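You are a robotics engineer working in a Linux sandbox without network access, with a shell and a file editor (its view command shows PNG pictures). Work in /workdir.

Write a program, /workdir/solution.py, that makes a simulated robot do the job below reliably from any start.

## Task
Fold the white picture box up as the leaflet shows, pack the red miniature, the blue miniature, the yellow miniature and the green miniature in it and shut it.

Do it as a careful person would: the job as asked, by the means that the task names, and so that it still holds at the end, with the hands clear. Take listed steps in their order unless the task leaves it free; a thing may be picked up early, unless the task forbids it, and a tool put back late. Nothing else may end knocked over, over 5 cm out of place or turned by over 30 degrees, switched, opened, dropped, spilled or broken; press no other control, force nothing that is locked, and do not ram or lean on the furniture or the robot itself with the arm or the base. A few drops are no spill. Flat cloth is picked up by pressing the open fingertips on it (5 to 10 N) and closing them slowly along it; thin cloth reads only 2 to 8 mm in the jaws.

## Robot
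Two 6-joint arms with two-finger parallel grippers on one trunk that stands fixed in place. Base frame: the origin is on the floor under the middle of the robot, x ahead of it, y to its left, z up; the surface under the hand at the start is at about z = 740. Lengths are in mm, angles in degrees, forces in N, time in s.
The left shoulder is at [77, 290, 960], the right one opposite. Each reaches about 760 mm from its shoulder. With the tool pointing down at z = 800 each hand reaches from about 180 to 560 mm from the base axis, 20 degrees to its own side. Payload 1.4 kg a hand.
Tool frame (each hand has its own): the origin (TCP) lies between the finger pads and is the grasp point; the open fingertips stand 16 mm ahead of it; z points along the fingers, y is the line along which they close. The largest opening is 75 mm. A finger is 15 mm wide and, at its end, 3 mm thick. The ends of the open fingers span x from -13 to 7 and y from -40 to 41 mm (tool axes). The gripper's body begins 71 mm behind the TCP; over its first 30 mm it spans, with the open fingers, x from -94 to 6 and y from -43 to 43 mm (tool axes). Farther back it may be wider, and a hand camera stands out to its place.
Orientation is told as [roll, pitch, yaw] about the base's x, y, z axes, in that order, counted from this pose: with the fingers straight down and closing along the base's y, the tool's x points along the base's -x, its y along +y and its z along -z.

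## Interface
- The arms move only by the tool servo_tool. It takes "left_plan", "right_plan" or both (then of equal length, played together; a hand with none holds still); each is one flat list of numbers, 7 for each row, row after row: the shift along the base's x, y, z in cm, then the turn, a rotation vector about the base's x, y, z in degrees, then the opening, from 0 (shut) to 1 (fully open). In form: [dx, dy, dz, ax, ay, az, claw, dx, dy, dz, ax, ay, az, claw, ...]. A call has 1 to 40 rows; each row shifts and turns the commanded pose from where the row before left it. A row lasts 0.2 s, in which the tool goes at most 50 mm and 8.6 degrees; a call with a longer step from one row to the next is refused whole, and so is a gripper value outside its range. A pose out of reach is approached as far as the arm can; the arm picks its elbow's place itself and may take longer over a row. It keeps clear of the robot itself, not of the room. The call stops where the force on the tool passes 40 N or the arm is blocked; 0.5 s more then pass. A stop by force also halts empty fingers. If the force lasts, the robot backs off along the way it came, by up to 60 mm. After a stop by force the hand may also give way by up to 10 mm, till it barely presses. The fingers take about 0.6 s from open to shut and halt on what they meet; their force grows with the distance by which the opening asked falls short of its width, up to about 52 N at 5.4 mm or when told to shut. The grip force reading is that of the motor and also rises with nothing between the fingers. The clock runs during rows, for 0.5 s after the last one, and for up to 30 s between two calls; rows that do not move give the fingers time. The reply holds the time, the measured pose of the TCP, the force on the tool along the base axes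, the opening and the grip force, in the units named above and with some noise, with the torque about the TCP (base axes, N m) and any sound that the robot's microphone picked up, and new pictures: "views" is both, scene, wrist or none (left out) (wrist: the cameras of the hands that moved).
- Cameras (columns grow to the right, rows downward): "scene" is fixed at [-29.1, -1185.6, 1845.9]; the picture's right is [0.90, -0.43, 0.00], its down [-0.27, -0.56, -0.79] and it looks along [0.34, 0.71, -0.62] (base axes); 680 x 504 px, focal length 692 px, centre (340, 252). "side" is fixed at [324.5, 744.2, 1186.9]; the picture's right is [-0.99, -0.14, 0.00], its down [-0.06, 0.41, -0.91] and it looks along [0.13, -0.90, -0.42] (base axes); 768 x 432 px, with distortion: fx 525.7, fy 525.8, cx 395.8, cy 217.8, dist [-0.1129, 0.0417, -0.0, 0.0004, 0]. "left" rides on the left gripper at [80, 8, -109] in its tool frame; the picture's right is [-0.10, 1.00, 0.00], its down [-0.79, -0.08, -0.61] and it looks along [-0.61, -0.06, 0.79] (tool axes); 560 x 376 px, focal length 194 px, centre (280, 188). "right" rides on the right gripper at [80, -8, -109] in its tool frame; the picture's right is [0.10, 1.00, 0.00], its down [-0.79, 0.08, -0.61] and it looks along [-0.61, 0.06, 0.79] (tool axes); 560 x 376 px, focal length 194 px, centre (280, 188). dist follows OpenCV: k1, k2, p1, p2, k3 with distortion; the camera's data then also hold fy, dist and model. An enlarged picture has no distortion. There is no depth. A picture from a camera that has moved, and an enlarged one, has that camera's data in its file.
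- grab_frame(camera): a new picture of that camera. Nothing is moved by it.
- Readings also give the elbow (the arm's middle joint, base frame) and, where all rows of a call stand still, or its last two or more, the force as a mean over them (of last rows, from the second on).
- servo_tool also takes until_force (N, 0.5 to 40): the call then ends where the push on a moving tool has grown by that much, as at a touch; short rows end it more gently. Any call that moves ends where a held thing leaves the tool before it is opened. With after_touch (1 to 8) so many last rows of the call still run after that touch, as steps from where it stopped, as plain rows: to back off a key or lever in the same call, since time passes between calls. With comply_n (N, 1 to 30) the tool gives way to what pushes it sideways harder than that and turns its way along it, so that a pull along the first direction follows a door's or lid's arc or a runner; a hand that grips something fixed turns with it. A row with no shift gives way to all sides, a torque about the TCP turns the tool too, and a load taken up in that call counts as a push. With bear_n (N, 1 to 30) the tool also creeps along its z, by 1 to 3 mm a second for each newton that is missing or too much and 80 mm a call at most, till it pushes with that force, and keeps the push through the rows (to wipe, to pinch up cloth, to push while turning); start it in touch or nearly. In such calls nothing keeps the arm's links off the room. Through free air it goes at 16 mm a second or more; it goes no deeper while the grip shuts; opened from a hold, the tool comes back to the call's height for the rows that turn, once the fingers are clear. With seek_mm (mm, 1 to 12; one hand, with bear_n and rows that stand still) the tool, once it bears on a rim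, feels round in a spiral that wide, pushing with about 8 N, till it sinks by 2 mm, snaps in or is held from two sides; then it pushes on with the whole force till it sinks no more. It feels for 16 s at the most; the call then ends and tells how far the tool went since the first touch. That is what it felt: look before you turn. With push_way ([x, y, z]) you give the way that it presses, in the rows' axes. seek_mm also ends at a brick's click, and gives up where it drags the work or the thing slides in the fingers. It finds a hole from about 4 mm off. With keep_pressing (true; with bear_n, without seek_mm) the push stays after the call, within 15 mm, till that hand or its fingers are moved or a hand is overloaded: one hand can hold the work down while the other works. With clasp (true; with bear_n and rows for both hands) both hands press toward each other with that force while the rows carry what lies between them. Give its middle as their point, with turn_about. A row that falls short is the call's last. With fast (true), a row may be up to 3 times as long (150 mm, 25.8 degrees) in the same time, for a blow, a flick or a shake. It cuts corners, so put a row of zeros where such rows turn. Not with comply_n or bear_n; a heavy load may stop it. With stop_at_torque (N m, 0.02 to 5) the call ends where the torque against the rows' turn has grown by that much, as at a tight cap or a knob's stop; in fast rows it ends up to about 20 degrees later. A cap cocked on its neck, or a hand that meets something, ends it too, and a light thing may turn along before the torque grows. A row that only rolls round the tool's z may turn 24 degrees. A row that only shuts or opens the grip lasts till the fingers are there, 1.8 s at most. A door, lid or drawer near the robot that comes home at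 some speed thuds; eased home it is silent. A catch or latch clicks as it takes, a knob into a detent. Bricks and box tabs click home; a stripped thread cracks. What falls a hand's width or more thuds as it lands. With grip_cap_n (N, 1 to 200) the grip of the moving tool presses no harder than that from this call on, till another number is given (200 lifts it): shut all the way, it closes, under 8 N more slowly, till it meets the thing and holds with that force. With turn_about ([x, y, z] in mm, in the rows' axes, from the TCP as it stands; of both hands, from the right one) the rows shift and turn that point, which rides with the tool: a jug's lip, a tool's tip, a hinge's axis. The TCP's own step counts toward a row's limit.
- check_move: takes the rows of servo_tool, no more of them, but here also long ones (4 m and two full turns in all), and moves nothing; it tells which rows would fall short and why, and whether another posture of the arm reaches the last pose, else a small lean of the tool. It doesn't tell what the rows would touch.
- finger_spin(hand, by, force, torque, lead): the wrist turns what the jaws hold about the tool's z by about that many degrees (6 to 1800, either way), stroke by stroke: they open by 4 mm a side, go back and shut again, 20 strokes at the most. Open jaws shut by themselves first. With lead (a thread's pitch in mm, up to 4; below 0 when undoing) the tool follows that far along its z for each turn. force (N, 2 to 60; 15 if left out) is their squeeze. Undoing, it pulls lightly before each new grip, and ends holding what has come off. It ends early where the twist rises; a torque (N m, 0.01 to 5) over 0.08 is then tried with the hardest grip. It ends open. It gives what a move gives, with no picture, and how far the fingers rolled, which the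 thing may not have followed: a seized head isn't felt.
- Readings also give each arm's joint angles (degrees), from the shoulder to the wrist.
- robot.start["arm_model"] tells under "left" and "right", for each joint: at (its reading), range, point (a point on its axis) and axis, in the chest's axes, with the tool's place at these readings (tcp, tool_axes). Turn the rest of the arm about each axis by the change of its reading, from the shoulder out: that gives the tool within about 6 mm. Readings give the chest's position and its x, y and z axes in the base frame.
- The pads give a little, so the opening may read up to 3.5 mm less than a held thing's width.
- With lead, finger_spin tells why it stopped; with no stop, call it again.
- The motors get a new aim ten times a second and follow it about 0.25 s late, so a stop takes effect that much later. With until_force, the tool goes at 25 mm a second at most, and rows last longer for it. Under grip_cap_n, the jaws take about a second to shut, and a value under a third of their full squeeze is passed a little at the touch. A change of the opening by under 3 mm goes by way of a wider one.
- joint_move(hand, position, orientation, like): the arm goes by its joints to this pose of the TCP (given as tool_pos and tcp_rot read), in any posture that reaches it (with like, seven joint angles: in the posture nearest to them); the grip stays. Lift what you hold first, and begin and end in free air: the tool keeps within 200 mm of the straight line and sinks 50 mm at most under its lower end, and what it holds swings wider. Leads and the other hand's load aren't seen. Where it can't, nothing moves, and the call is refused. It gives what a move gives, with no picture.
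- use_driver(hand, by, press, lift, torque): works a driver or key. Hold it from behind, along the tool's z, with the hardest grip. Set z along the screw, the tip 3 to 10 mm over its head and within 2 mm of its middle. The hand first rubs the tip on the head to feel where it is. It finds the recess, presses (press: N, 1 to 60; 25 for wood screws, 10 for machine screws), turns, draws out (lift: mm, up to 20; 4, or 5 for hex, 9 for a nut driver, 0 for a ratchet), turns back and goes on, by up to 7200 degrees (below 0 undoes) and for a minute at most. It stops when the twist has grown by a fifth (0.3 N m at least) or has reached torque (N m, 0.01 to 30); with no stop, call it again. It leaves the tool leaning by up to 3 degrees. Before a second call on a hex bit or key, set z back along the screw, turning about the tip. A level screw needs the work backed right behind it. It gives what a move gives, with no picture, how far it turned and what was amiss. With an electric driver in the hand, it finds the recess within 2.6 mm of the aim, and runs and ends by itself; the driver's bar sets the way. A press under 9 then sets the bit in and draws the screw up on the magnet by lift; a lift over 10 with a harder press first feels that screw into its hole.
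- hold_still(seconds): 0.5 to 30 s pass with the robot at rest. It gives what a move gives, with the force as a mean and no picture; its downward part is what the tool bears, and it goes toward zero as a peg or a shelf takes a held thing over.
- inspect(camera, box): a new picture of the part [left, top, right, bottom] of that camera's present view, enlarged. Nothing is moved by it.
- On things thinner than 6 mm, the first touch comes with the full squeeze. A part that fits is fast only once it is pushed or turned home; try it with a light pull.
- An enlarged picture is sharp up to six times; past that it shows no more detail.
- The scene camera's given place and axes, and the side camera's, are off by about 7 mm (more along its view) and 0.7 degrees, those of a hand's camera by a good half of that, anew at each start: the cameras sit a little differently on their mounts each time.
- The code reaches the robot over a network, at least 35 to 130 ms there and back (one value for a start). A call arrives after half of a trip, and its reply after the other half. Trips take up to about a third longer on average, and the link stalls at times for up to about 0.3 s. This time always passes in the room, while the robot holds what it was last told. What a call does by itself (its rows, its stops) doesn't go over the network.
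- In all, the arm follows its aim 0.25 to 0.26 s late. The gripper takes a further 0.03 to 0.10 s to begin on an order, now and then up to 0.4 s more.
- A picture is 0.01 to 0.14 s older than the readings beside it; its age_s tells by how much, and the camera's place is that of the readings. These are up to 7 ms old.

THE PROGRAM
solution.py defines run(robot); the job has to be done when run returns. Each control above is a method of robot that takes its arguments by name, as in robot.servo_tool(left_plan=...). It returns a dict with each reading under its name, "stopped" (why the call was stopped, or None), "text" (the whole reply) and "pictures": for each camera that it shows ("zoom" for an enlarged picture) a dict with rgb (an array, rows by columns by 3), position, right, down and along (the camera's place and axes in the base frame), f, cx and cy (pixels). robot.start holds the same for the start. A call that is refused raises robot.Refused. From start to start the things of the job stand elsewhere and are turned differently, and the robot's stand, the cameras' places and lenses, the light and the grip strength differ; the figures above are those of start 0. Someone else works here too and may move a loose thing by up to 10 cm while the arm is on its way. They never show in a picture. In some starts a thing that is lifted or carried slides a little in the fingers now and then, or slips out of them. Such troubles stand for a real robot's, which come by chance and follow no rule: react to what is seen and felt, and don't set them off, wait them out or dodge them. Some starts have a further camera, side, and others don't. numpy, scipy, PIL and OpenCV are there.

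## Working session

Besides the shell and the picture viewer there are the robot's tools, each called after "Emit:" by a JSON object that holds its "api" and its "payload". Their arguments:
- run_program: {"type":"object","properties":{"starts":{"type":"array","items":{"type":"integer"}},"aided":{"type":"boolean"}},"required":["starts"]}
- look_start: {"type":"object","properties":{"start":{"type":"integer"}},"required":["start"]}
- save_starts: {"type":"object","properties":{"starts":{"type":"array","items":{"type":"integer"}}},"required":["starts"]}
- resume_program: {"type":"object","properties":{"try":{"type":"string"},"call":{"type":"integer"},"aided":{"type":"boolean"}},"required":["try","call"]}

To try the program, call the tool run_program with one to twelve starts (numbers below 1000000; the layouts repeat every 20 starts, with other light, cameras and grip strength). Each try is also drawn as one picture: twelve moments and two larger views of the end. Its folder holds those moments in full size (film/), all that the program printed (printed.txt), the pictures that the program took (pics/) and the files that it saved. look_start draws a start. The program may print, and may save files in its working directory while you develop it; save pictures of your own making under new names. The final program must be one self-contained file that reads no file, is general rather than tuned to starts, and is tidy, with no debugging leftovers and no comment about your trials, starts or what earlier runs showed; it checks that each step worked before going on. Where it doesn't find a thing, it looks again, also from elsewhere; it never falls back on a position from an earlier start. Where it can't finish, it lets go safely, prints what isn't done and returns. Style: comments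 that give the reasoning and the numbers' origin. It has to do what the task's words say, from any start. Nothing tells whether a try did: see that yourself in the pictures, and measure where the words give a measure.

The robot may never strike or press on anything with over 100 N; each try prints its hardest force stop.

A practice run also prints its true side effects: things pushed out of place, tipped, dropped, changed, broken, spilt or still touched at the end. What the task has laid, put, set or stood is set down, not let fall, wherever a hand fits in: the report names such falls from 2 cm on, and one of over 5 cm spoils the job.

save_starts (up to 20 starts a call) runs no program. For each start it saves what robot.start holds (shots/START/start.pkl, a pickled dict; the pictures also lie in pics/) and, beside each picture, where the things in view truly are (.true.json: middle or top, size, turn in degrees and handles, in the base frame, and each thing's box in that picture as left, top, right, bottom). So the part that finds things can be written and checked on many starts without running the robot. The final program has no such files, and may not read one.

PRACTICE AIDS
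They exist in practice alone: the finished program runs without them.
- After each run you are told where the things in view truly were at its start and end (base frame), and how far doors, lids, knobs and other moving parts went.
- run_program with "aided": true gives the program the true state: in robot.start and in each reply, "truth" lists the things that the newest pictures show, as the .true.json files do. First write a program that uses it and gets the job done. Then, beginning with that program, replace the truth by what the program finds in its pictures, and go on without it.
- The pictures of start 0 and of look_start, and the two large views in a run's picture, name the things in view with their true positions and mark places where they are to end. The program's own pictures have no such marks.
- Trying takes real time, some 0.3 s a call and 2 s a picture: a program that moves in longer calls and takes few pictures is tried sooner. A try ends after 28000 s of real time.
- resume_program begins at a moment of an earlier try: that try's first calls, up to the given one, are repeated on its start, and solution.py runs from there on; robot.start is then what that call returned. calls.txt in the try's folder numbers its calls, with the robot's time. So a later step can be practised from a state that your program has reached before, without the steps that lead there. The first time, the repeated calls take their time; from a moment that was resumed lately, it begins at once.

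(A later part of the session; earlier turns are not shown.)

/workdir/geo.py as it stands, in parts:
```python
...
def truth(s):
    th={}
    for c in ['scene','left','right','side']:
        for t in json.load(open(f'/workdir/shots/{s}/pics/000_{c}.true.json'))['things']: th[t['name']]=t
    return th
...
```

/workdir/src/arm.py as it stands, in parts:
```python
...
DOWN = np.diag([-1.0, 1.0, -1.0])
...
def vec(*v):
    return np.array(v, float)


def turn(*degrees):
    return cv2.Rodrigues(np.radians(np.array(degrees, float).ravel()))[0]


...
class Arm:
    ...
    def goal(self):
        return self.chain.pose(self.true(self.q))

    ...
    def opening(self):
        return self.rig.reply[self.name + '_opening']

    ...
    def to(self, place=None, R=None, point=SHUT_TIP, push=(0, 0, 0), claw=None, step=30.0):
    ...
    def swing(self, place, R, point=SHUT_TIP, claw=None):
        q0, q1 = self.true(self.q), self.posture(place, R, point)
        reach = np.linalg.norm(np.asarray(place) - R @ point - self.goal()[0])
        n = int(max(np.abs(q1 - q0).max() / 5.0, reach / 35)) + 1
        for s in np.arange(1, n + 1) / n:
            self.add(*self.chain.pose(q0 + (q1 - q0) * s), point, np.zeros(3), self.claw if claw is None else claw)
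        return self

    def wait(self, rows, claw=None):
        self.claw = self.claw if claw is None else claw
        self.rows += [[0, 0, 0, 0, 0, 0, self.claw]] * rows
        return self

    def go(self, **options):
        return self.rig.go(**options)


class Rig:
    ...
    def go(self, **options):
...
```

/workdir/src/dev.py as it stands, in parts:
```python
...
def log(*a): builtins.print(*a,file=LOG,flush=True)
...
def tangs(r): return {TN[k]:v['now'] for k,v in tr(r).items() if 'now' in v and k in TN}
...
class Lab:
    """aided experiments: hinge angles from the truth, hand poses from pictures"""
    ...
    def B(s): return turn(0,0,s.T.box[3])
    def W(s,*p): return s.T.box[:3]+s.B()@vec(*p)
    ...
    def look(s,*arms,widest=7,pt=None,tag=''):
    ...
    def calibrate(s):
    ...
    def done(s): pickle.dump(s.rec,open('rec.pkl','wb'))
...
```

Emit:
{"api": "run_program", "payload": {"starts": [5], "aided": true}}

```text
start 5: the program ran to its end; ended at 80 s after 90 calls; force stops 0; side effects: none; picture: runs/031_start5/film.png
truly, at the start (base frame, mm): white picture box middle [312.0, 2.0, 741.0], turned -174.0 degrees; red miniature middle [540.0, 29.0, 754.0], turned -92.0 degrees; white picture box inside top [312.0, 1.0, 743.0], turned -174.0 degrees; blue miniature middle [533.0, -53.0, 754.0], turned -97.0 degrees; yellow miniature middle [526.0, -135.0, 754.0], turned -94.0 degrees; green miniature middle [519.0, -216.0, 754.0], turned -98.0 degrees; white picture box front wall middle [299.0, 118.0, 741.0], turned to -0.0 degrees (shut 90.0, open 0.0); white picture box lid middle [336.0, -224.0, 741.0], turned to 0.0 degrees (shut 90.0, open 0.0); white picture box wall top middle [297.0, 141.0,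 741.0], turned to 0.0 degrees (shut 90.0, open 0.0); white picture box inner wall middle [294.0, 163.0, 741.0], turned to 0.0 degrees (shut 90.0, open 0.0); white picture box left lid wing middle [438.0, -215.0, 741.0], turned to 0.0 degrees (shut 90.0, open 0.0); white picture box left front ear middle [409.0, 131.0, 741.0], turned to 0.0 degrees (shut 90.0, open 0.0); white picture box lid flap middle [348.0, -330.0, 741.0], turned to 0.0 degrees (shut 90.0, open 0.0); white picture box back wall middle [324.0, -113.0, 741.0], turned to -0.0 degrees (shut 90.0, open 0.0); white picture box right lid wing middle [235.0, -237.0, 741.0], turned to 0.0 degrees (shut 90.0, open 0.0); white picture box right front ear middle [189.0, 107.0, 741.0], turned to 0.0 degrees (shut 90.0, open 0.0)
truly, at the end (base frame, mm): white picture box middle [313.0, 1.0, 742.0], turned -173.0 degrees; red miniature middle [540.0, 29.0, 754.0], turned -92.0 degrees; white picture box inside top [314.0, -1.0, 743.0], turned -173.0 degrees; blue miniature middle [533.0, -53.0, 754.0], turned -97.0 degrees; yellow miniature middle [526.0, -135.0, 754.0], turned -94.0 degrees; green miniature middle [519.0, -216.0, 754.0], turned -98.0 degrees; white picture box left lid wing middle [442.0, -215.0, 742.0], turned to 1.7 degrees (shut 90.0, open 0.0); white picture box lid middle [341.0, -225.0, 741.0], turned to 0.4 degrees (shut 90.0, open 0.0); white picture box lid flap middle [354.0, -331.0, 742.0], turned to 0.2 degrees (shut 90.0, open 0.0); white picture box left back ear middle [437.0, -101.0, 744.0], turned to 0.2 degrees (shut 90.0, open 0.0); white picture box back wall middle [327.0, -115.0, 742.0], turned to -0.5 degrees (shut 90.0, open 0.0); drying board middle [529.0, -94.0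, 743.0], turned -95.0 degrees; white picture box right lid wing middle [240.0, -240.0, 742.0], turned to 0.2 degrees (shut 90.0, open 0.0); white picture box inner wall middle [294.0, 161.0, 742.0], turned to -0.0 degrees (shut 90.0, open 0.0); white picture box wall top middle [297.0, 139.0, 742.0], turned to -0.0 degrees (shut 90.0, open 0.0); white picture box right back ear middle [217.0, -127.0, 742.0], turned to 0.0 degrees (shut 90.0, open 0.0)
truly, parts that move: white picture box front wall turns from 90 (shut) to 0 (open) degrees: -0 at the start, -0 to 0.5 on the way, 0.5 at the end; white picture box lid turns from 90 (shut) to 0 (open) degrees: 0 at the start, -0.3 to 0.4 on the way, 0.4 at the end; white picture box wall top turns from 90 (shut) to 0 (open) degrees: 0 at the start, 0 to 0 on the way, -0 at the end; white picture box inner wall turns from 90 (shut) to 0 (open) degrees: 0 at the start, 0 to 0 on the way, -0 at the end; white picture box left lid wing turns from 90 (shut) to 0 (open) degrees: 0 at the start, 0 to 15.6 on the way, 1.7 at the end; white picture box left front ear turns from 90 (shut) to 0 (open) degrees: 0 at the start, 0 to 29.4 on the way, 8.8 at the end; white picture box lid flap turns from 90 (shut) to 0 (open) degrees: 0 at the start, 0 to 0.2 on the way, 0.2 at the end; white picture box back wall turns from 90 (shut) to 0 (open) degrees: -0 at the start, -0.5 to 0.2 on the way, -0.5 at the end
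```

```bash
cd /workdir; tail -n +4 $(./last 5)/log.txt | grep -v '^  >> $' | cut -c1-900 | head -40
```

```text
v06  l fit 235/240 (304.8 4.4 740.2 6.4) tip (56.9 0.2 65.3) op 75.0 F (-5.2 5.9 -0.1) |  box (312.0 2.0 741.0) 6.0 t0
side+ 32 pinch: 0.5 op70.4/68.0 g14.1 F28 | -1: 2.0 op69.8/66.4 g19.0 F26 | 1: 4.6 op69.6/65.8 g19.1 F25 | 3: 8.6 op69.4/65.6 g17.1 F25 | 5: 11.4 op69.2/65.4 g16.6 F26 | 7: 15.0 op69.0/65.2 g14.6 F25 | 9: 18.8 op68.6/65.0 g12.8 F27 | 12: 24.3 op67.0/64.6 g14.7 F25 | 15: 6.4 op62.6/63.0 g0.1 F25 | free: 6.4 op74.4/75.0 g0.1 F-0
v07  l fit 215/216 (304.9 3.9 740.2 6.6) tip (108.0 72.1 64.1) op 74.4 F (4.4 -1.9 -1.0) | side+=6 box (311.0 2.0 741.0) 6.0 t0
ear+ 20 pinch: 0.0 op68.0/67.4 g2.5 F19 | more: 0.0 op66.0/65.4 g4.2 F19 | more: 0.2 op65.0/63.4 g8.3 F20 | more: 0.2 op62.6/61.4 g9.1 F18 | -1: 1.7 op62.6/60.1 g8.9 F17 | 1: 4.3 op62.4/60.1 g8.8 F18 | 3: 6.5 op62.4/59.9 g7.9 F18 | 5: 9.4 op62.2/59.9 g7.4 F18 | 7: 11.6 op62.2/59.7 g6.7 F17 | 9: 14.1 op62.0/59.7 g5.3 F18 | 12: 18.4 op61.6/59.5 g3.7 F19 | 15: 21.9 op59.8/59.1 g6.2 F18 | 18: 26.0 op59.4/57.3 g4.5 F19 | 21: 29.4 op58.2/56.9 g5.2 F18 | 24: 8.8 op55.4/55.7 g0.0 F18 | free: 8.8 op70.4/70.6 g0.0 F-2
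v08  r fit 202/209 (306.0 4.3 740.1 7.2) tip (43.9 -237.8 64.6) op 75.0 F (-3.3 -0.9 -0.1) |  box (312.0 1.0 741.0) 7.0 t0
wing+ 40 pinch: 0.2 op69.0/67.4 g8.9 F29 | more: 0.2 op67.6/65.4 g15.3 F28 | -1: 2.4 op67.6/63.6 g15.1 F27 | 1: 6.7 op67.4/63.6 g13.4 F26 | 3: 10.7 op67.2/63.4 g12.2 F25 | 5: 15.6 op66.8/63.2 g20.4 F26 | 7: 1.7 op63.0/62.8 g0.1 F24 | free: 1.7 op75.0/75.0 g0.0 F-2
```

```bash
cd /workdir; d=$(./last 5); head -30 $d/calls.txt | cut -c1-150; python3 - <<'E'
import re,glob
for d in sorted(glob.glob('/workdir/runs/0[23]*_start5'))[-5:]:
    t=[];last=0
    for l in open(d+'/calls.txt'):
        m=re.findall(r'[\d.]+',l)
        if len(m)<2: continue
        x=float(m[1])
        if 'servo' in l: t.append('%.1f'%(x-last))
        else: t.append('.')
        last=x
    print(d[-12:],' '.join(t))
E
```

```text
1 1.8 s servo_tool
2 1.9 s grab_frame
3 2.0 s grab_frame
4 4.5 s servo_tool
5 4.6 s grab_frame
6 4.7 s grab_frame
7 9.0 s servo_tool
8 9.1 s grab_frame
9 9.2 s grab_frame
10 13.7 s servo_tool
11 13.8 s grab_frame
12 17.3 s servo_tool
13 18.3 s servo_tool
14 18.4 s inspect
15 19.5 s servo_tool
16 19.6 s inspect
17 20.6 s servo_tool
18 20.7 s inspect
19 21.5 s servo_tool
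20 21.6 s inspect
21 22.4 s servo_tool
22 22.5 s inspect
23 23.3 s servo_tool
24 23.4 s inspect
25 24.3 s servo_tool
26 24.4 s inspect
27 25.4 s servo_tool
28 25.5 s inspect
29 26.5 s servo_tool
30 26.6 s inspect
s/027_start5 2.0 . . 2.7 . . 4.4 . . 4.5 . 3.3 5.5 . 1.2 . 1.0 . 1.5 . 1.0 . 1.6 . 1.0 2.4 . 3.0 3.6 . 3.1 0.8 . 1.2 . 1.0 . 1.0 . 1.2 . 1.2 . 1.2 . 1.4 . 1.2 . 1.3 . 0.8 2.8 . 3.4 . 3.1 1.0 . 1.1 . 1.0 . 1.0 . 1.2 . 1.2 . 1.1 . 1.2 . 1.2 . 1.2 . 1.0 2.8 .
s/028_start5 1.8 . . 2.5 . . 4.3 . . 4.5 . 3.2 1.1 . 0.8 . 1.0 . 1.2 . 1.1 . 1.0 2.5 . 3.0 3.4 . 3.1 1.0 . 1.5 . 1.1 2.5 . 3.4 . 3.0 0.8 . 1.0 . 1.1 . 1.1 . 1.1 . 1.1 . 1.1 . 1.0 . 1.0 . 1.0 . 1.0 2.6 .
s/029_start5 1.8 . . 2.5 . . 4.4 . . 2.3 . 3.0 1.0 1.0 1.5 1.5 1.0 1.0 1.0 2.2 1.6 . 3.1 1.0 . 1.0 . 1.2 . 1.2 . 1.2 . 1.0 2.5 .
s/030_start5 2.0 . . 2.5 . . 4.3 . . 2.9 1.0 1.0 1.0 1.0 1.5 1.1 1.0 1.0 1.5 1.0 1.1 1.0 1.0 1.0 0.8 1.0 0.8 1.3 3.6 1.2 1.5 1.1 1.9 1.0 1.2 1.0 1.2 1.0 1.0 1.0 1.0 1.1 1.0 1.0 1.0 1.1 1.0 1.0 1.5 1.0 1.0 1.0 1.0 1.0 1.0 1.0 1.1 1.0 1.0 1.5 1.4 0.8 1.6 1.0 1.0 1.0 1.0 1.0 1.0 1.1 1.6
s/031_start5 1.8 . . 2.5 . . 4.3 . . 4.5 . 3.5 1.0 . 1.1 . 1.0 . 0.8 . 0.8 . 0.8 . 0.9 . 1.0 . 1.0 . 1.0 2.8 . 3.5 . 3.1 1.0 . 1.6 . 1.6 . 1.0 . 0.9 . 1.0 . 1.0 . 1.2 . 1.0 . 1.0 . 1.0 . 1.0 . 1.0 . 1.0 . 1.5 . 1.0 2.6 . 2.2 3.4 . 3.5 0.8 . 1.5 . 1.0 . 1.1 . 1.0 . 1.0 . 1.0 . 1.0 2.8 .
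```

```bash
cd /workdir
cat > src/e.py <<'E'
def run(robot):
    s=Lab(robot); s.calibrate(); L,Rt,g,W=s.L,s.R,s.g,s.W
    def ang(a,name):
        r=robot.inspect(camera=a.name,box=[100,20,460,260]); s.truth.update(tangs(r)); return tangs(r).get(name,0)
    def fold(arm,name,H,u,ell,a,yaw,F=16,press=30,top=36,pitch=0):
        H,u=vec(*H,3),vec(*u,0); ax=np.cross(u,vec(0,0,1))
        R0=turn(0,0,yaw)@DOWN; sg=np.sign(R0[:,1]@u)
        Rl=lambda roll:s.B()@turn(u*pitch*max(roll,0))@turn(ax*roll)@R0
        A=lambda op:vec(0,-sg*(op/2+1),16)
        op=min(75,a+ell+4); P=(0,0,-press); at=H-u*(a+1); r0=-np.degrees(3/op)
        G=lambda:g.reply[arm.name+'_grasp_force']
        def st(tag):
            o.append('%s: %.1f op%.1f/%.1f g%.1f'%(tag,ang(arm,name),arm.opening(),arm.claw*75,G()))
        o=[]
        arm.swing(W(*(at+(0,0,60))),Rl(r0),A(op),claw=op/75).go(grip_cap_n=200); s.look(arm,pt=A(op))
        arm.to(W(*(at+(0,0,11))),point=A(op)).to(W(*at),Rl(r0),point=A(op),step=3).to(point=vec(0,0,16),push=P).go()
        arm.wait(1,claw=(arm.opening()-7)/75).go(); st('pinch')
        for _ in range(4):
            if G()>9: break
            arm.to(push=P,claw=(arm.opening()-3)/75).wait(1).go(); st('more')
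        op=arm.opening()
        arm.to(R=Rl(r0+1),point=A(op),push=P,step=2).go(); st('up')
        for _ in range(3):
            if G()>F: break
            arm.to(point=A(op),push=P,claw=arm.claw-1.6/75).wait(1).go(); st('more')
        for roll in range(5,top,5):
            ok=arm.to(R=Rl(roll),point=A(op),push=P,step=2).go()
            st(round(roll))
            if not ok or G()<.5: break
        arm.wait(1,claw=min(1,(op+8)/75)).go(); arm.to(step=3).to(W(*(at+(0,0,60))),Rl(0),point=A(op)).go(); st('free')
        log(name,a,' | '.join(o))
    Rt.swing(vec(300,-350,900),DOWN)
    fold(L,'ear+',(108,93.5),(0,1),50,14,0,12,24,pitch=-.35)
    fold(L,'side+',(91.5,0),(1,0),39,15,-90)
    L.swing(vec(300,300,900),DOWN).go()
    fold(Rt,'wing+',(87.5,-240),(1,0),30.5,15,90)
    fold(Rt,'flap',(0,-318.4),(0,-1),32.6,15,0)
    s.done()
E
./mk 5
```

```text
dry ok
```

Emit:
{"api": "run_program", "payload": {"starts": [5], "aided": true}}

```text
start 5: the program ran to its end; ended at 94 s after 94 calls; force stops 1, the hardest at 40 N; side effects: none; picture: runs/032_start5/film.png
truly, at the start (base frame, mm): white picture box middle [312.0, 2.0, 741.0], turned -174.0 degrees; red miniature middle [540.0, 29.0, 754.0], turned -92.0 degrees; white picture box inside top [312.0, 1.0, 743.0], turned -174.0 degrees; blue miniature middle [533.0, -53.0, 754.0], turned -97.0 degrees; yellow miniature middle [526.0, -135.0, 754.0], turned -94.0 degrees; green miniature middle [519.0, -216.0, 754.0], turned -98.0 degrees; white picture box front wall middle [299.0, 118.0, 741.0], turned to -0.0 degrees (shut 90.0, open 0.0); white picture box lid middle [336.0, -224.0, 741.0], turned to 0.0 degrees (shut 90.0, open 0.0); white picture box wall top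 middle [297.0, 141.0, 741.0], turned to 0.0 degrees (shut 90.0, open 0.0); white picture box inner wall middle [294.0, 163.0, 741.0], turned to 0.0 degrees (shut 90.0, open 0.0); white picture box left lid wing middle [438.0, -215.0, 741.0], turned to 0.0 degrees (shut 90.0, open 0.0); white picture box left front ear middle [409.0, 131.0, 741.0], turned to 0.0 degrees (shut 90.0, open 0.0); white picture box lid flap middle [348.0, -330.0, 741.0], turned to 0.0 degrees (shut 90.0, open 0.0); white picture box back wall middle [324.0, -113.0, 741.0], turned to -0.0 degrees (shut 90.0, open 0.0); white picture box right lid wing middle [235.0, -237.0, 741.0], turned to 0.0 degrees (shut 90.0, open 0.0); white picture box right front ear middle [189.0, 107.0, 741.0], turned to 0.0 degrees (shut 90.0, open 0.0)
truly, at the end (base frame, mm): white picture box middle [311.0, 2.0, 742.0], turned -173.0 degrees; red miniature middle [540.0, 29.0, 754.0], turned -92.0 degrees; white picture box inside top [312.0, 0.0, 743.0], turned -173.0 degrees; blue miniature middle [533.0, -53.0, 754.0], turned -97.0 degrees; yellow miniature middle [526.0, -135.0, 754.0], turned -94.0 degrees; green miniature middle [519.0, -216.0, 754.0], turned -98.0 degrees; white picture box lid flap middle [353.0, -329.0, 745.0], turned to 13.1 degrees (shut 90.0, open 0.0); white picture box lid middle [340.0, -224.0, 741.0], turned to 0.1 degrees (shut 90.0, open 0.0); white picture box left lid wing middle [441.0, -213.0, 742.0], turned to 0.4 degrees (shut 90.0, open 0.0); white picture box right lid wing middle [239.0, -239.0, 742.0], turned to 0.3 degrees (shut 90.0, open 0.0); white picture box inner wall middle [291.0, 162.0, 742.0], turned to -0.0 degrees (shut 90.0, open 0.0); white picture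 box back wall middle [326.0, -113.0, 742.0], turned to -0.2 degrees (shut 90.0, open 0.0); white picture box wall top middle [294.0, 140.0, 742.0], turned to -0.0 degrees (shut 90.0, open 0.0); white picture box front wall middle [297.0, 117.0, 742.0], turned to 0.1 degrees (shut 90.0, open 0.0); white picture box left back ear middle [436.0, -99.0, 745.0], turned to 0.3 degrees (shut 90.0, open 0.0); white picture box right back ear middle [216.0, -127.0, 742.0], turned to 0.4 degrees (shut 90.0, open 0.0)
truly, parts that move: white picture box front wall turns from 90 (shut) to 0 (open) degrees: -0 at the start, -0 to 0.2 on the way, 0.1 at the end; white picture box lid turns from 90 (shut) to 0 (open) degrees: 0 at the start, -0.1 to 0.4 on the way, 0.1 at the end; white picture box wall top turns from 90 (shut) to 0 (open) degrees: 0 at the start, 0 to 0 on the way, -0 at the end; white picture box inner wall turns from 90 (shut) to 0 (open) degrees: 0 at the start, 0 to 0 on the way, -0 at the end; white picture box left lid wing turns from 90 (shut) to 0 (open) degrees: 0 at the start, 0 to 11.2 on the way, 0.4 at the end; white picture box left front ear turns from 90 (shut) to 0 (open) degrees: 0 at the start, 0 to 16 on the way, 4.2 at the end; white picture box lid flap turns from 90 (shut) to 0 (open) degrees: 0 at the start, 0 to 36.4 on the way, 13.1 at the end; white picture box back wall turns from 90 (shut) to 0 (open) degrees: -0 at the start, -0.4 to 0.2 on the way, -0.2 at the end
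```

```bash
cd /workdir; tail -n +4 $(./last 5)/log.txt | grep -v '^  >> $' | cut -c1-900 | head -40
```

```text
v06  l fit 213/215 (305.3 3.9 740.2 6.5) tip (107.6 77.9 65.8) op 68.0 F (-4.3 2.6 0.3) |  box (312.0 2.0 741.0) 6.0 t0
ear+ 14 pinch: 0.1 op63.0/61.0 g12.5 | up: 0.8 op63.0/61.0 g11.5 | more: 1.4 op61.2/59.4 g12.8 | 5: 8.9 op60.8/59.4 g10.4 | 10: 16.0 op60.4/59.4 g8.5 | 15: 4.1 op58.8/59.4 g0.1 | free: 4.1 op70.8/71.0 g0.0
v07  l fit 260/265 (304.5 4.8 740.1 6.5) tip (73.8 -1.1 64.5) op 57.6 F (-5.3 6.0 -0.8) | ear+=4 box (312.0 4.0 742.0) 6.0 t0
  >> stopped in row 1 (left hand): the force on the tool passed its limit at 40 N (the readings are from after the stop); the commanded pose is now the measured one
side+ 15 pinch: 0.6 op50.4/50.6 g0.2 | more: 0.3 op48.2/47.4 g4.7 | more: 0.3 op47.8/45.2 g15.9 | up: 1.7 op47.6/45.2 g14.3 | more: 2.0 op47.6/43.6 g22.9 | 5: 9.7 op47.2/43.6 g19.7 | 10: 15.7 op46.8/43.6 g18.7 | 15: 21.3 op46.4/43.6 g15.4 | 20: 27.7 op45.8/43.6 g12.4 | 25: 9.4 op42.8/43.6 g0.1 | free: 9.4 op55.6/55.8 g0.1
v08  r fit 230/237 (304.3 6.1 740.0 7.1) tip (74.5 -239.5 63.9) op 50.0 F (-2.0 -1.5 0.8) |  box (309.0 3.0 741.0) 7.0 t0
wing+ 15 pinch: 0.2 op43.2/42.6 g3.1 | more: 0.2 op40.8/40.2 g3.0 | more: 0.2 op39.6/37.8 g10.8 | up: 1.9 op39.6/37.8 g10.3 | more: 1.9 op39.4/36.2 g16.4 | 5: 11.2 op39.0/36.2 g14.7 | 10: 0.4 op36.0/36.2 g0.0 | free: 0.4 op48.0/47.6 g0.1
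v09  r fit 236/244 (304.1 5.4 739.9 7.3) tip (0.7 -298.3 63.0) op 52.0 F (6.2 0.2 -1.5) |  box (311.0 3.0 742.0) 7.0 t0
flap 15 pinch: 0.7 op47.6/45.0 g16.7 | up: 1.5 op47.6/45.0 g16.7 | 5: 12.1 op47.2/45.0 g14.2 | 10: 20.6 op46.8/45.0 g10.4 | 15: 28.1 op46.0/45.0 g8.0 | 20: 36.4 op45.2/45.0 g2.0 | 25: 13.1 op43.8/45.0 g0.0 | free: 13.1 op55.8/55.6 g0.1
```

```bash
cd /workdir
cat > src/e.py <<'E'
def run(robot):
    s=Lab(robot); s.calibrate(); L,Rt,g,W=s.L,s.R,s.g,s.W
    def ang(a,name):
        r=robot.inspect(camera=a.name,box=[100,20,460,260]); s.truth.update(tangs(r)); return tangs(r).get(name,0)
    def fold(arm,name,H,u,ell,yaw,pitch=0,over=20,press=26,stop=45,final=True):
        H,u=vec(*H,3),vec(*u,0); ax=np.cross(u,vec(0,0,1))
        R0=turn(0,0,yaw)@DOWN; sg=np.sign(R0[:,1]@u)
        Rl=lambda roll:s.B()@turn(u*pitch)@turn(ax*roll)@R0
        A=lambda op:vec(0,-sg*(op/2+1),16)
        P=(0,0,-press)
        G=lambda:g.reply[arm.name+'_grasp_force']
        def st(tag):
            o.append('%s: %.1f op%.1f/%.1f g%.1f'%(tag,ang(arm,name),arm.opening(),arm.claw*75,G()))
        th=0
        for attempt in range(7):
            o=[]; c,e=ell*np.cos(np.radians(th)),ell*np.sin(np.radians(th))
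            stage=1 if e<6 else 2 if th<stop else 3
            if stage==3 and not final: return
            a={1:16,2:min(32,69-c),3:12}[stage]
            op=a+c+5; at=H-u*(a+1); r0=-np.degrees(3/op) if stage==1 else 0
            arm.swing(W(*(at+(0,0,e+20))),Rl(r0),A(op),claw=op/75).go(grip_cap_n=200); s.look(arm,pt=A(op))
            arm.to(W(*(at+(0,0,11))),point=A(op)).to(W(*at),Rl(r0),point=A(op),step=3).to(point=vec(0,0,16) if stage==1 else A(op),push=P).go()
            if stage==1:
                for k in range(5):
                    arm.to(push=P,claw=(arm.opening()-(7 if k==0 else 3.5))/75).wait(1).go(); st('pinch')
                    if G()>9: break
                op=arm.opening()
                arm.to(R=Rl(r0+1),point=A(op),push=P,step=2).go()
                for _ in range(3):
                    if G()>15: break
                    arm.to(point=A(op),push=P,claw=arm.claw-1.6/75).wait(1).go(); st('more')
                arm.to(R=Rl(28),point=A(op),push=P,step=3).go(); st('rolled')
            elif stage==2:
                arm.wait(1,claw=(op-8)/75).go(); st('pinch')
                for roll in range(3,31,3):
                    r=np.radians(roll); w=a*np.cos(r)+np.sqrt(max(0,ell**2-min(a*np.sin(r)+e,.8*ell)**2))
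                    arm.to(W(*at),Rl(roll),point=A(w),push=P,step=4,claw=(w-3)/75)
                arm.go(); st('rolled')
            else:
                for k in range(1,9):
                    w=(a+c)*(1-k/8)
                    arm.to(W(*(H-u*(2.5+(a-1.5)*max(0,k*-.25+2).clip(0,1) if 0 else H-u*min(a+1,2.5+w)))) if 0 else W(*(H-u*min(a+1,2.5+w))),Rl(over*min(1,k/6)),point=A(w),push=(0,0,-18),step=4,claw=w/75)
                arm.go(); st('shut')
            arm.wait(1,claw=min(1,(arm.opening()+22)/75)).go(); arm.to(step=3); p,R=arm.goal()
            arm.to(p+R@vec(0,0,16-45)+vec(0,0,10)).go(); st('free'); th=s.truth.get(name,th+20)
            log(name,stage,' | '.join(o))
            if stage==3: return
    Rt.swing(vec(300,-350,900),DOWN)
    fold(L,'side+',(91.5,0),(1,0),39,-90)
    L.swing(vec(300,300,900),DOWN).go()
    fold(Rt,'wing+',(87.5,-240),(1,0),30.5,90)
    fold(Rt,'flap',(0,-318.4),(0,-1),32.6,0)
    s.done()
E
python3 - <<'E'
s=open('/workdir/src/e.py').read()
a=s.index("arm.to(W(*(H-u*(2.5+(a-1.5)"); b=s.index(",Rl(over*min")
s=s[:a]+"arm.to(W(*(H-u*min(a+1,2.5+w)))"+s[b:]
open('/workdir/src/e.py','w').write(s)
E
./mk 4 12 11 10
```

```text
dry ok
dry ok
dry ok
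dry ok
```

Emit:
{"api": "run_program", "payload": {"starts": [4,12,11], "aided": true}}

```text
start 4: the program ran to its end; ended at 354 s after 325 calls; force stops 0; side effects: none; picture: runs/033_start4/film.png
truly, at the start (base frame, mm): white picture box middle [328.0, 4.0, 741.0], turned 170.0 degrees; red miniature middle [573.0, -113.0, 754.0], turned 85.0 degrees; white picture box inside top [327.0, 3.0, 743.0], turned 170.0 degrees; blue miniature middle [585.0, -31.0, 754.0], turned 80.0 degrees; yellow miniature middle [596.0, 50.0, 754.0], turned 83.0 degrees; green miniature middle [607.0, 131.0, 754.0], turned 79.0 degrees; white picture box back wall middle [308.0, -110.0, 741.0], turned to -0.0 degrees (shut 90.0, open 0.0); white picture box inner wall middle [355.0, 164.0, 741.0], turned to 0.0 degrees (shut 90.0, open 0.0); white picture box wall top middle [351.0, 142.0, 741.0], turned to 0.0 degrees (shut 90.0, open 0.0); white picture box front wall middle [347.0, 119.0, 741.0], turned to -0.0 degrees (shut 90.0, open 0.0); white picture box left back ear middle [417.0, -128.0, 741.0], turned to 0.0 degrees (shut 90.0, open 0.0); white picture box lid middle [289.0, -220.0, 741.0], turned to 0.0 degrees (shut 90.0, open 0.0); white picture box right back ear middle [199.0, -91.0, 741.0], turned to 0.0 degrees (shut 90.0, open 0.0); white picture box right front ear middle [238.0, 139.0, 741.0], turned to 0.0 degrees (shut 90.0, open 0.0); white picture box left front ear middle [457.0, 101.0, 741.0], turned to 0.0 degrees (shut 90.0, open 0.0); white picture box left lid wing middle [389.0, -239.0, 741.0], turned to 0.0 degrees (shut 90.0, open 0.0)
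truly, at the end (base frame, mm): white picture box middle [339.0, 26.0, 742.0], turned 167.0 degrees; red miniature middle [573.0, -113.0, 754.0], turned 85.0 degrees; white picture box inside top [338.0, 25.0, 743.0], turned 167.0 degrees; blue miniature middle [585.0, -31.0, 754.0], turned 80.0 degrees; yellow miniature middle [596.0, 50.0, 754.0], turned 83.0 degrees; green miniature middle [607.0, 131.0, 754.0], turned 79.0 degrees; white picture box lid flap middle [263.0, -299.0, 744.0], turned to 10.3 degrees (shut 90.0, open 0.0); white picture box lid middle [287.0, -195.0, 741.0], turned to 0.0 degrees (shut 90.0, open 0.0); white picture box left lid wing middle [383.0, -220.0, 751.0], turned to 38.1 degrees (shut 90.0, open 0.0); white picture box right lid wing middle [187.0, -174.0, 742.0], turned to 0.0 degrees (shut 90.0, open 0.0); white picture box back wall middle [312.0, -87.0, 742.0], turned to -0.0 degrees (shut 90.0, open 0.0); white picture box inner wall middle [376.0, 184.0, 742.0], turned to -0.0 degrees (shut 90.0, open 0.0); white picture box right front ear middle [258.0, 166.0, 742.0], turned to 0.2 degrees (shut 90.0, open 0.0); white picture box left back ear middle [421.0, -111.0, 742.0], turned to 0.7 degrees (shut 90.0, open 0.0); white picture box right back ear middle [205.0, -61.0, 742.0], turned to -0.0 degrees (shut 90.0, open 0.0); white picture box wall top middle [370.0, 162.0, 742.0], turned to -0.0 degrees (shut 90.0, open 0.0)
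truly, parts that move: white picture box back wall turns from 90 (shut) to 0 (open) degrees: -0 at the start, -0.4 to 0.3 on the way, -0 at the end; white picture box inner wall turns from 90 (shut) to 0 (open) degrees: 0 at the start, 0 to 0 on the way, -0 at the end; white picture box wall top turns from 90 (shut) to 0 (open) degrees: 0 at the start, 0 to 0 on the way, -0 at the end; white picture box front wall turns from 90 (shut) to 0 (open) degrees: -0 at the start, -0 to 0.1 on the way, 0.1 at the end; white picture box left back ear turns from 90 (shut) to 0 (open) degrees: 0 at the start, 0 to 0.8 on the way, 0.7 at the end; white picture box lid turns from 90 (shut) to 0 (open) degrees: 0 at the start, -0.1 to 0.3 on the way, 0 at the end; white picture box right back ear turns from 90 (shut) to 0 (open) degrees: 0 at the start, 0 to 0 on the way, -0 at the end; white picture box right front ear turns from 90 (shut) to 0 (open) degrees: 0 at the start, 0 to 0.3 on the way, 0.2 at the end

start 12: the program crashed; ended at 14 s after 11 calls; force stops 0; side effects: none; picture: runs/033_start12/film.png
truly, at the start (base frame, mm): white picture box middle [334.0, 0.0, 741.0], turned 168.0 degrees; red miniature middle [590.0, 104.0, 754.0], turned -93.0 degrees; white picture box inside top [334.0, -1.0, 743.0], turned 168.0 degrees; blue miniature middle [582.0, 22.0, 754.0], turned -98.0 degrees; yellow miniature middle [574.0, -59.0, 754.0], turned -95.0 degrees; green miniature middle [566.0, -141.0, 754.0], turned -99.0 degrees; white picture box front wall middle [357.0, 114.0, 741.0], turned to -0.0 degrees (shut 90.0, open 0.0); white picture box wall top middle [362.0, 137.0, 741.0], turned to 0.0 degrees (shut 90.0, open 0.0);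 white picture box inner wall middle [366.0, 159.0, 741.0], turned to 0.0 degrees (shut 90.0, open 0.0); white picture box left back ear middle [420.0, -135.0, 741.0], turned to 0.0 degrees (shut 90.0, open 0.0); white picture box right front ear middle [249.0, 137.0, 741.0], turned to 0.0 degrees (shut 90.0, open 0.0); white picture box back wall middle [311.0, -114.0, 741.0], turned to -0.0 degrees (shut 90.0, open 0.0); white picture box left lid wing middle [388.0, -245.0, 741.0], turned to 0.0 degrees (shut 90.0, open 0.0); white picture box lid middle [289.0, -222.0, 741.0], turned to 0.0 degrees (shut 90.0, open 0.0); white picture box right side middle [225.0, 22.0, 741.0], turned to 0.0 degrees (shut 90.0, open 0.0); white picture box left front ear middle [466.0, 93.0, 741.0], turned to 0.0 degrees (shut 90.0, open 0.0)
truly, at the end (base frame, mm): white picture box middle [334.0, 0.0, 741.0], turned 168.0 degrees; red miniature middle [590.0, 104.0, 754.0], turned -93.0 degrees; white picture box inside top [334.0, -1.0, 743.0], turned 168.0 degrees; blue miniature middle [582.0, 22.0, 754.0], turned -98.0 degrees; yellow miniature middle [574.0, -59.0, 754.0], turned -95.0 degrees; green miniature middle [566.0, -141.0, 754.0], turned -99.0 degrees; white picture box left side middle [443.0, -22.0, 741.0], turned to 0.0 degrees (shut 90.0, open 0.0); white picture box left front ear middle [466.0, 93.0, 741.0], turned to 0.0 degrees (shut 90.0, open 0.0); white picture box left back ear middle [420.0, -135.0, 741.0], turned to 0.0 degrees (shut 90.0, open 0.0); drying board middle [578.0, -19.0, 743.0], turned -96.0 degrees; white picture box front wall middle [357.0, 114.0, 741.0], turned to -0.0 degrees (shut 90.0, open 0.0); white picture box back wall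 middle [311.0, -114.0, 741.0], turned to -0.0 degrees (shut 90.0, open 0.0); white picture box wall top middle [362.0, 137.0, 741.0], turned to 0.0 degrees (shut 90.0, open 0.0); white picture box inner wall middle [366.0, 159.0, 741.0], turned to 0.0 degrees (shut 90.0, open 0.0); white picture box lid flap middle [267.0, -327.0, 741.0], turned to 0.0 degrees (shut 90.0, open 0.0); white picture box right side middle [225.0, 22.0, 741.0], turned to 0.0 degrees (shut 90.0, open 0.0)
truly, parts that move: white picture box front wall turns from 90 (shut) to 0 (open) degrees: -0 at the start, -0 to -0 on the way, -0 at the end; white picture box wall top turns from 90 (shut) to 0 (open) degrees: 0 at the start, 0 to 0 on the way, 0 at the end; white picture box inner wall turns from 90 (shut) to 0 (open) degrees: 0 at the start, 0 to 0 on the way, 0 at the end; white picture box left back ear turns from 90 (shut) to 0 (open) degrees: 0 at the start, 0 to 0 on the way, 0 at the end; white picture box right front ear turns from 90 (shut) to 0 (open) degrees: 0 at the start, 0 to 0 on the way, 0 at the end; white picture box back wall turns from 90 (shut) to 0 (open) degrees: -0 at the start, -0 to -0 on the way, -0 at the end; white picture box left lid wing turns from 90 (shut) to 0 (open) degrees: 0 at the start, 0 to 0 on the way, 0 at the end; white picture box lid turns from 90 (shut) to 0 (open) degrees: 0 at the start, 0 to 0 on the way, 0 at the end
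Traceback (most recent call last):
  File "solution.py", line 625, in run
    fold(L,'side+',(91.5,0),(1,0),39,-90)
    ~~~~^^^^^^^^^^^^^^^^^^^^^^^^^^^^^^^^^
  File "solution.py", line 598, in fold
    arm.to(W(*(at+(0,0,11))),point=A(op)).to(W(*at),Rl(r0),point=A(op),step=3).to(point=vec(0,0,16) if stage==1 else A(op),push=P).go()
    ~~~~~~^^^^^^^^^^^^^^^^^^^^^^^^^^^^^^^
  File "solution.py", line 167, in to
    self.add(start + (place - start) * s - Rs @ point, Rs, point, push0 + (push - push0) * s,
    ~~~~~~~~^^^^^^^^^^^^^^^^^^^^^^^^^^^^^^^^^^^^^^^^^^^^^^^^^^^^^^^^^^^^^^^^^^^^^^^^^^^^^^^^^
  File "solution.py", line 141, in add
    wanted = self.chain.solve(p, R, before)
  File "solution.py", line 71, in solve
    raise Unreachable('no posture for %s' % np.round(p))
<run_path>.Unreachable: no posture for [427. -39. 768.]

start 11: the program ran to its end; ended at 341 s after 340 calls; force stops 3, the hardest at 40 N; side effects: none; picture: runs/033_start11/film.png
truly, at the start (base frame, mm): white picture box middle [357.0, 63.0, 741.0], turned -174.0 degrees; red miniature middle [579.0, 160.0, 754.0], turned -89.0 degrees; white picture box inside top [357.0, 61.0, 743.0], turned -174.0 degrees; blue miniature middle [576.0, 78.0, 754.0], turned -94.0 degrees; yellow miniature middle [574.0, -4.0, 754.0], turned -91.0 degrees; green miniature middle [571.0, -86.0, 754.0], turned -95.0 degrees; white picture box wall top middle [342.0, 201.0, 741.0], turned to 0.0 degrees (shut 90.0, open 0.0); white picture box front wall middle [344.0, 179.0, 741.0], turned to -0.0 degrees (shut 90.0, open 0.0); white picture box inner wall middle [339.0, 224.0, 741.0], turned to 0.0 degrees (shut 90.0, open 0.0); white picture box left front ear middle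 [454.0, 192.0, 741.0], turned to 0.0 degrees (shut 90.0, open 0.0); white picture box right front ear middle [234.0, 167.0, 741.0], turned to 0.0 degrees (shut 90.0, open 0.0); white picture box right back ear middle [260.0, -64.0, 741.0], turned to 0.0 degrees (shut 90.0, open 0.0); white picture box left side middle [468.0, 75.0, 741.0], turned to 0.0 degrees (shut 90.0, open 0.0); white picture box right side middle [247.0, 51.0, 741.0], turned to 0.0 degrees (shut 90.0, open 0.0); white picture box right lid wing middle [281.0, -177.0, 741.0], turned to 0.0 degrees (shut 90.0, open 0.0); white picture box back wall middle [370.0, -53.0, 741.0], turned to -0.0 degrees (shut 90.0, open 0.0)
truly, at the end (base frame, mm): white picture box middle [329.0, 57.0, 742.0], turned -172.0 degrees; red miniature middle [579.0, 160.0, 754.0], turned -89.0 degrees; white picture box inside top [329.0, 55.0, 743.0], turned -172.0 degrees; blue miniature middle [576.0, 78.0, 754.0], turned -94.0 degrees; yellow miniature middle [574.0, -4.0, 754.0], turned -91.0 degrees; green miniature middle [571.0, -86.0, 754.0], turned -95.0 degrees; white picture box lid flap middle [378.0, -270.0, 751.0], turned to 39.1 degrees (shut 90.0, open 0.0); white picture box lid middle [363.0, -168.0, 741.0], turned to 0.0 degrees (shut 90.0, open 0.0); white picture box left lid wing middle [464.0, -156.0, 742.0], turned to 0.7 degrees (shut 90.0, open 0.0); white picture box right lid wing middle [262.0, -186.0, 742.0], turned to 0.3 degrees (shut 90.0, open 0.0); white picture box back wall middle [346.0, -59.0, 742.0], turned to -0.0 degrees (shut 90.0, open 0.0); white picture box inner wall middle [305.0, 216.0, 742.0], turned to -0.0 degrees (shut 90.0, open 0.0); white picture box wall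 top middle [309.0, 194.0, 742.0], turned to -0.1 degrees (shut 90.0, open 0.0); white picture box left back ear middle [451.0, -42.0, 754.0], turned to 0.3 degrees (shut 90.0, open 0.0); white picture box front wall middle [312.0, 172.0, 742.0], turned to 0.3 degrees (shut 90.0, open 0.0); white picture box right back ear middle [237.0, -74.0, 742.0], turned to 0.6 degrees (shut 90.0, open 0.0)
truly, parts that move: white picture box wall top turns from 90 (shut) to 0 (open) degrees: 0 at the start, -0.1 to 0 on the way, -0.1 at the end; white picture box front wall turns from 90 (shut) to 0 (open) degrees: -0 at the start, -0 to 0.8 on the way, 0.3 at the end; white picture box inner wall turns from 90 (shut) to 0 (open) degrees: 0 at the start, 0 to 0 on the way, -0 at the end; white picture box left front ear turns from 90 (shut) to 0 (open) degrees: 0 at the start, 0 to 0 on the way, 0 at the end; white picture box right front ear turns from 90 (shut) to 0 (open) degrees: 0 at the start, 0 to 0.3 on the way, 0.3 at the end; white picture box right back ear turns from 90 (shut) to 0 (open) degrees: 0 at the start, 0 to 0.6 on the way, 0.6 at the end; white picture box left side turns from 90 (shut) to 0 (open) degrees: 0 at the start, 0 to 83.3 on the way, 40 at the end; white picture box right side turns from 90 (shut) to 0 (open) degrees: 0 at the start, 0 to 0.2 on the way, 0.2 at the end
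```

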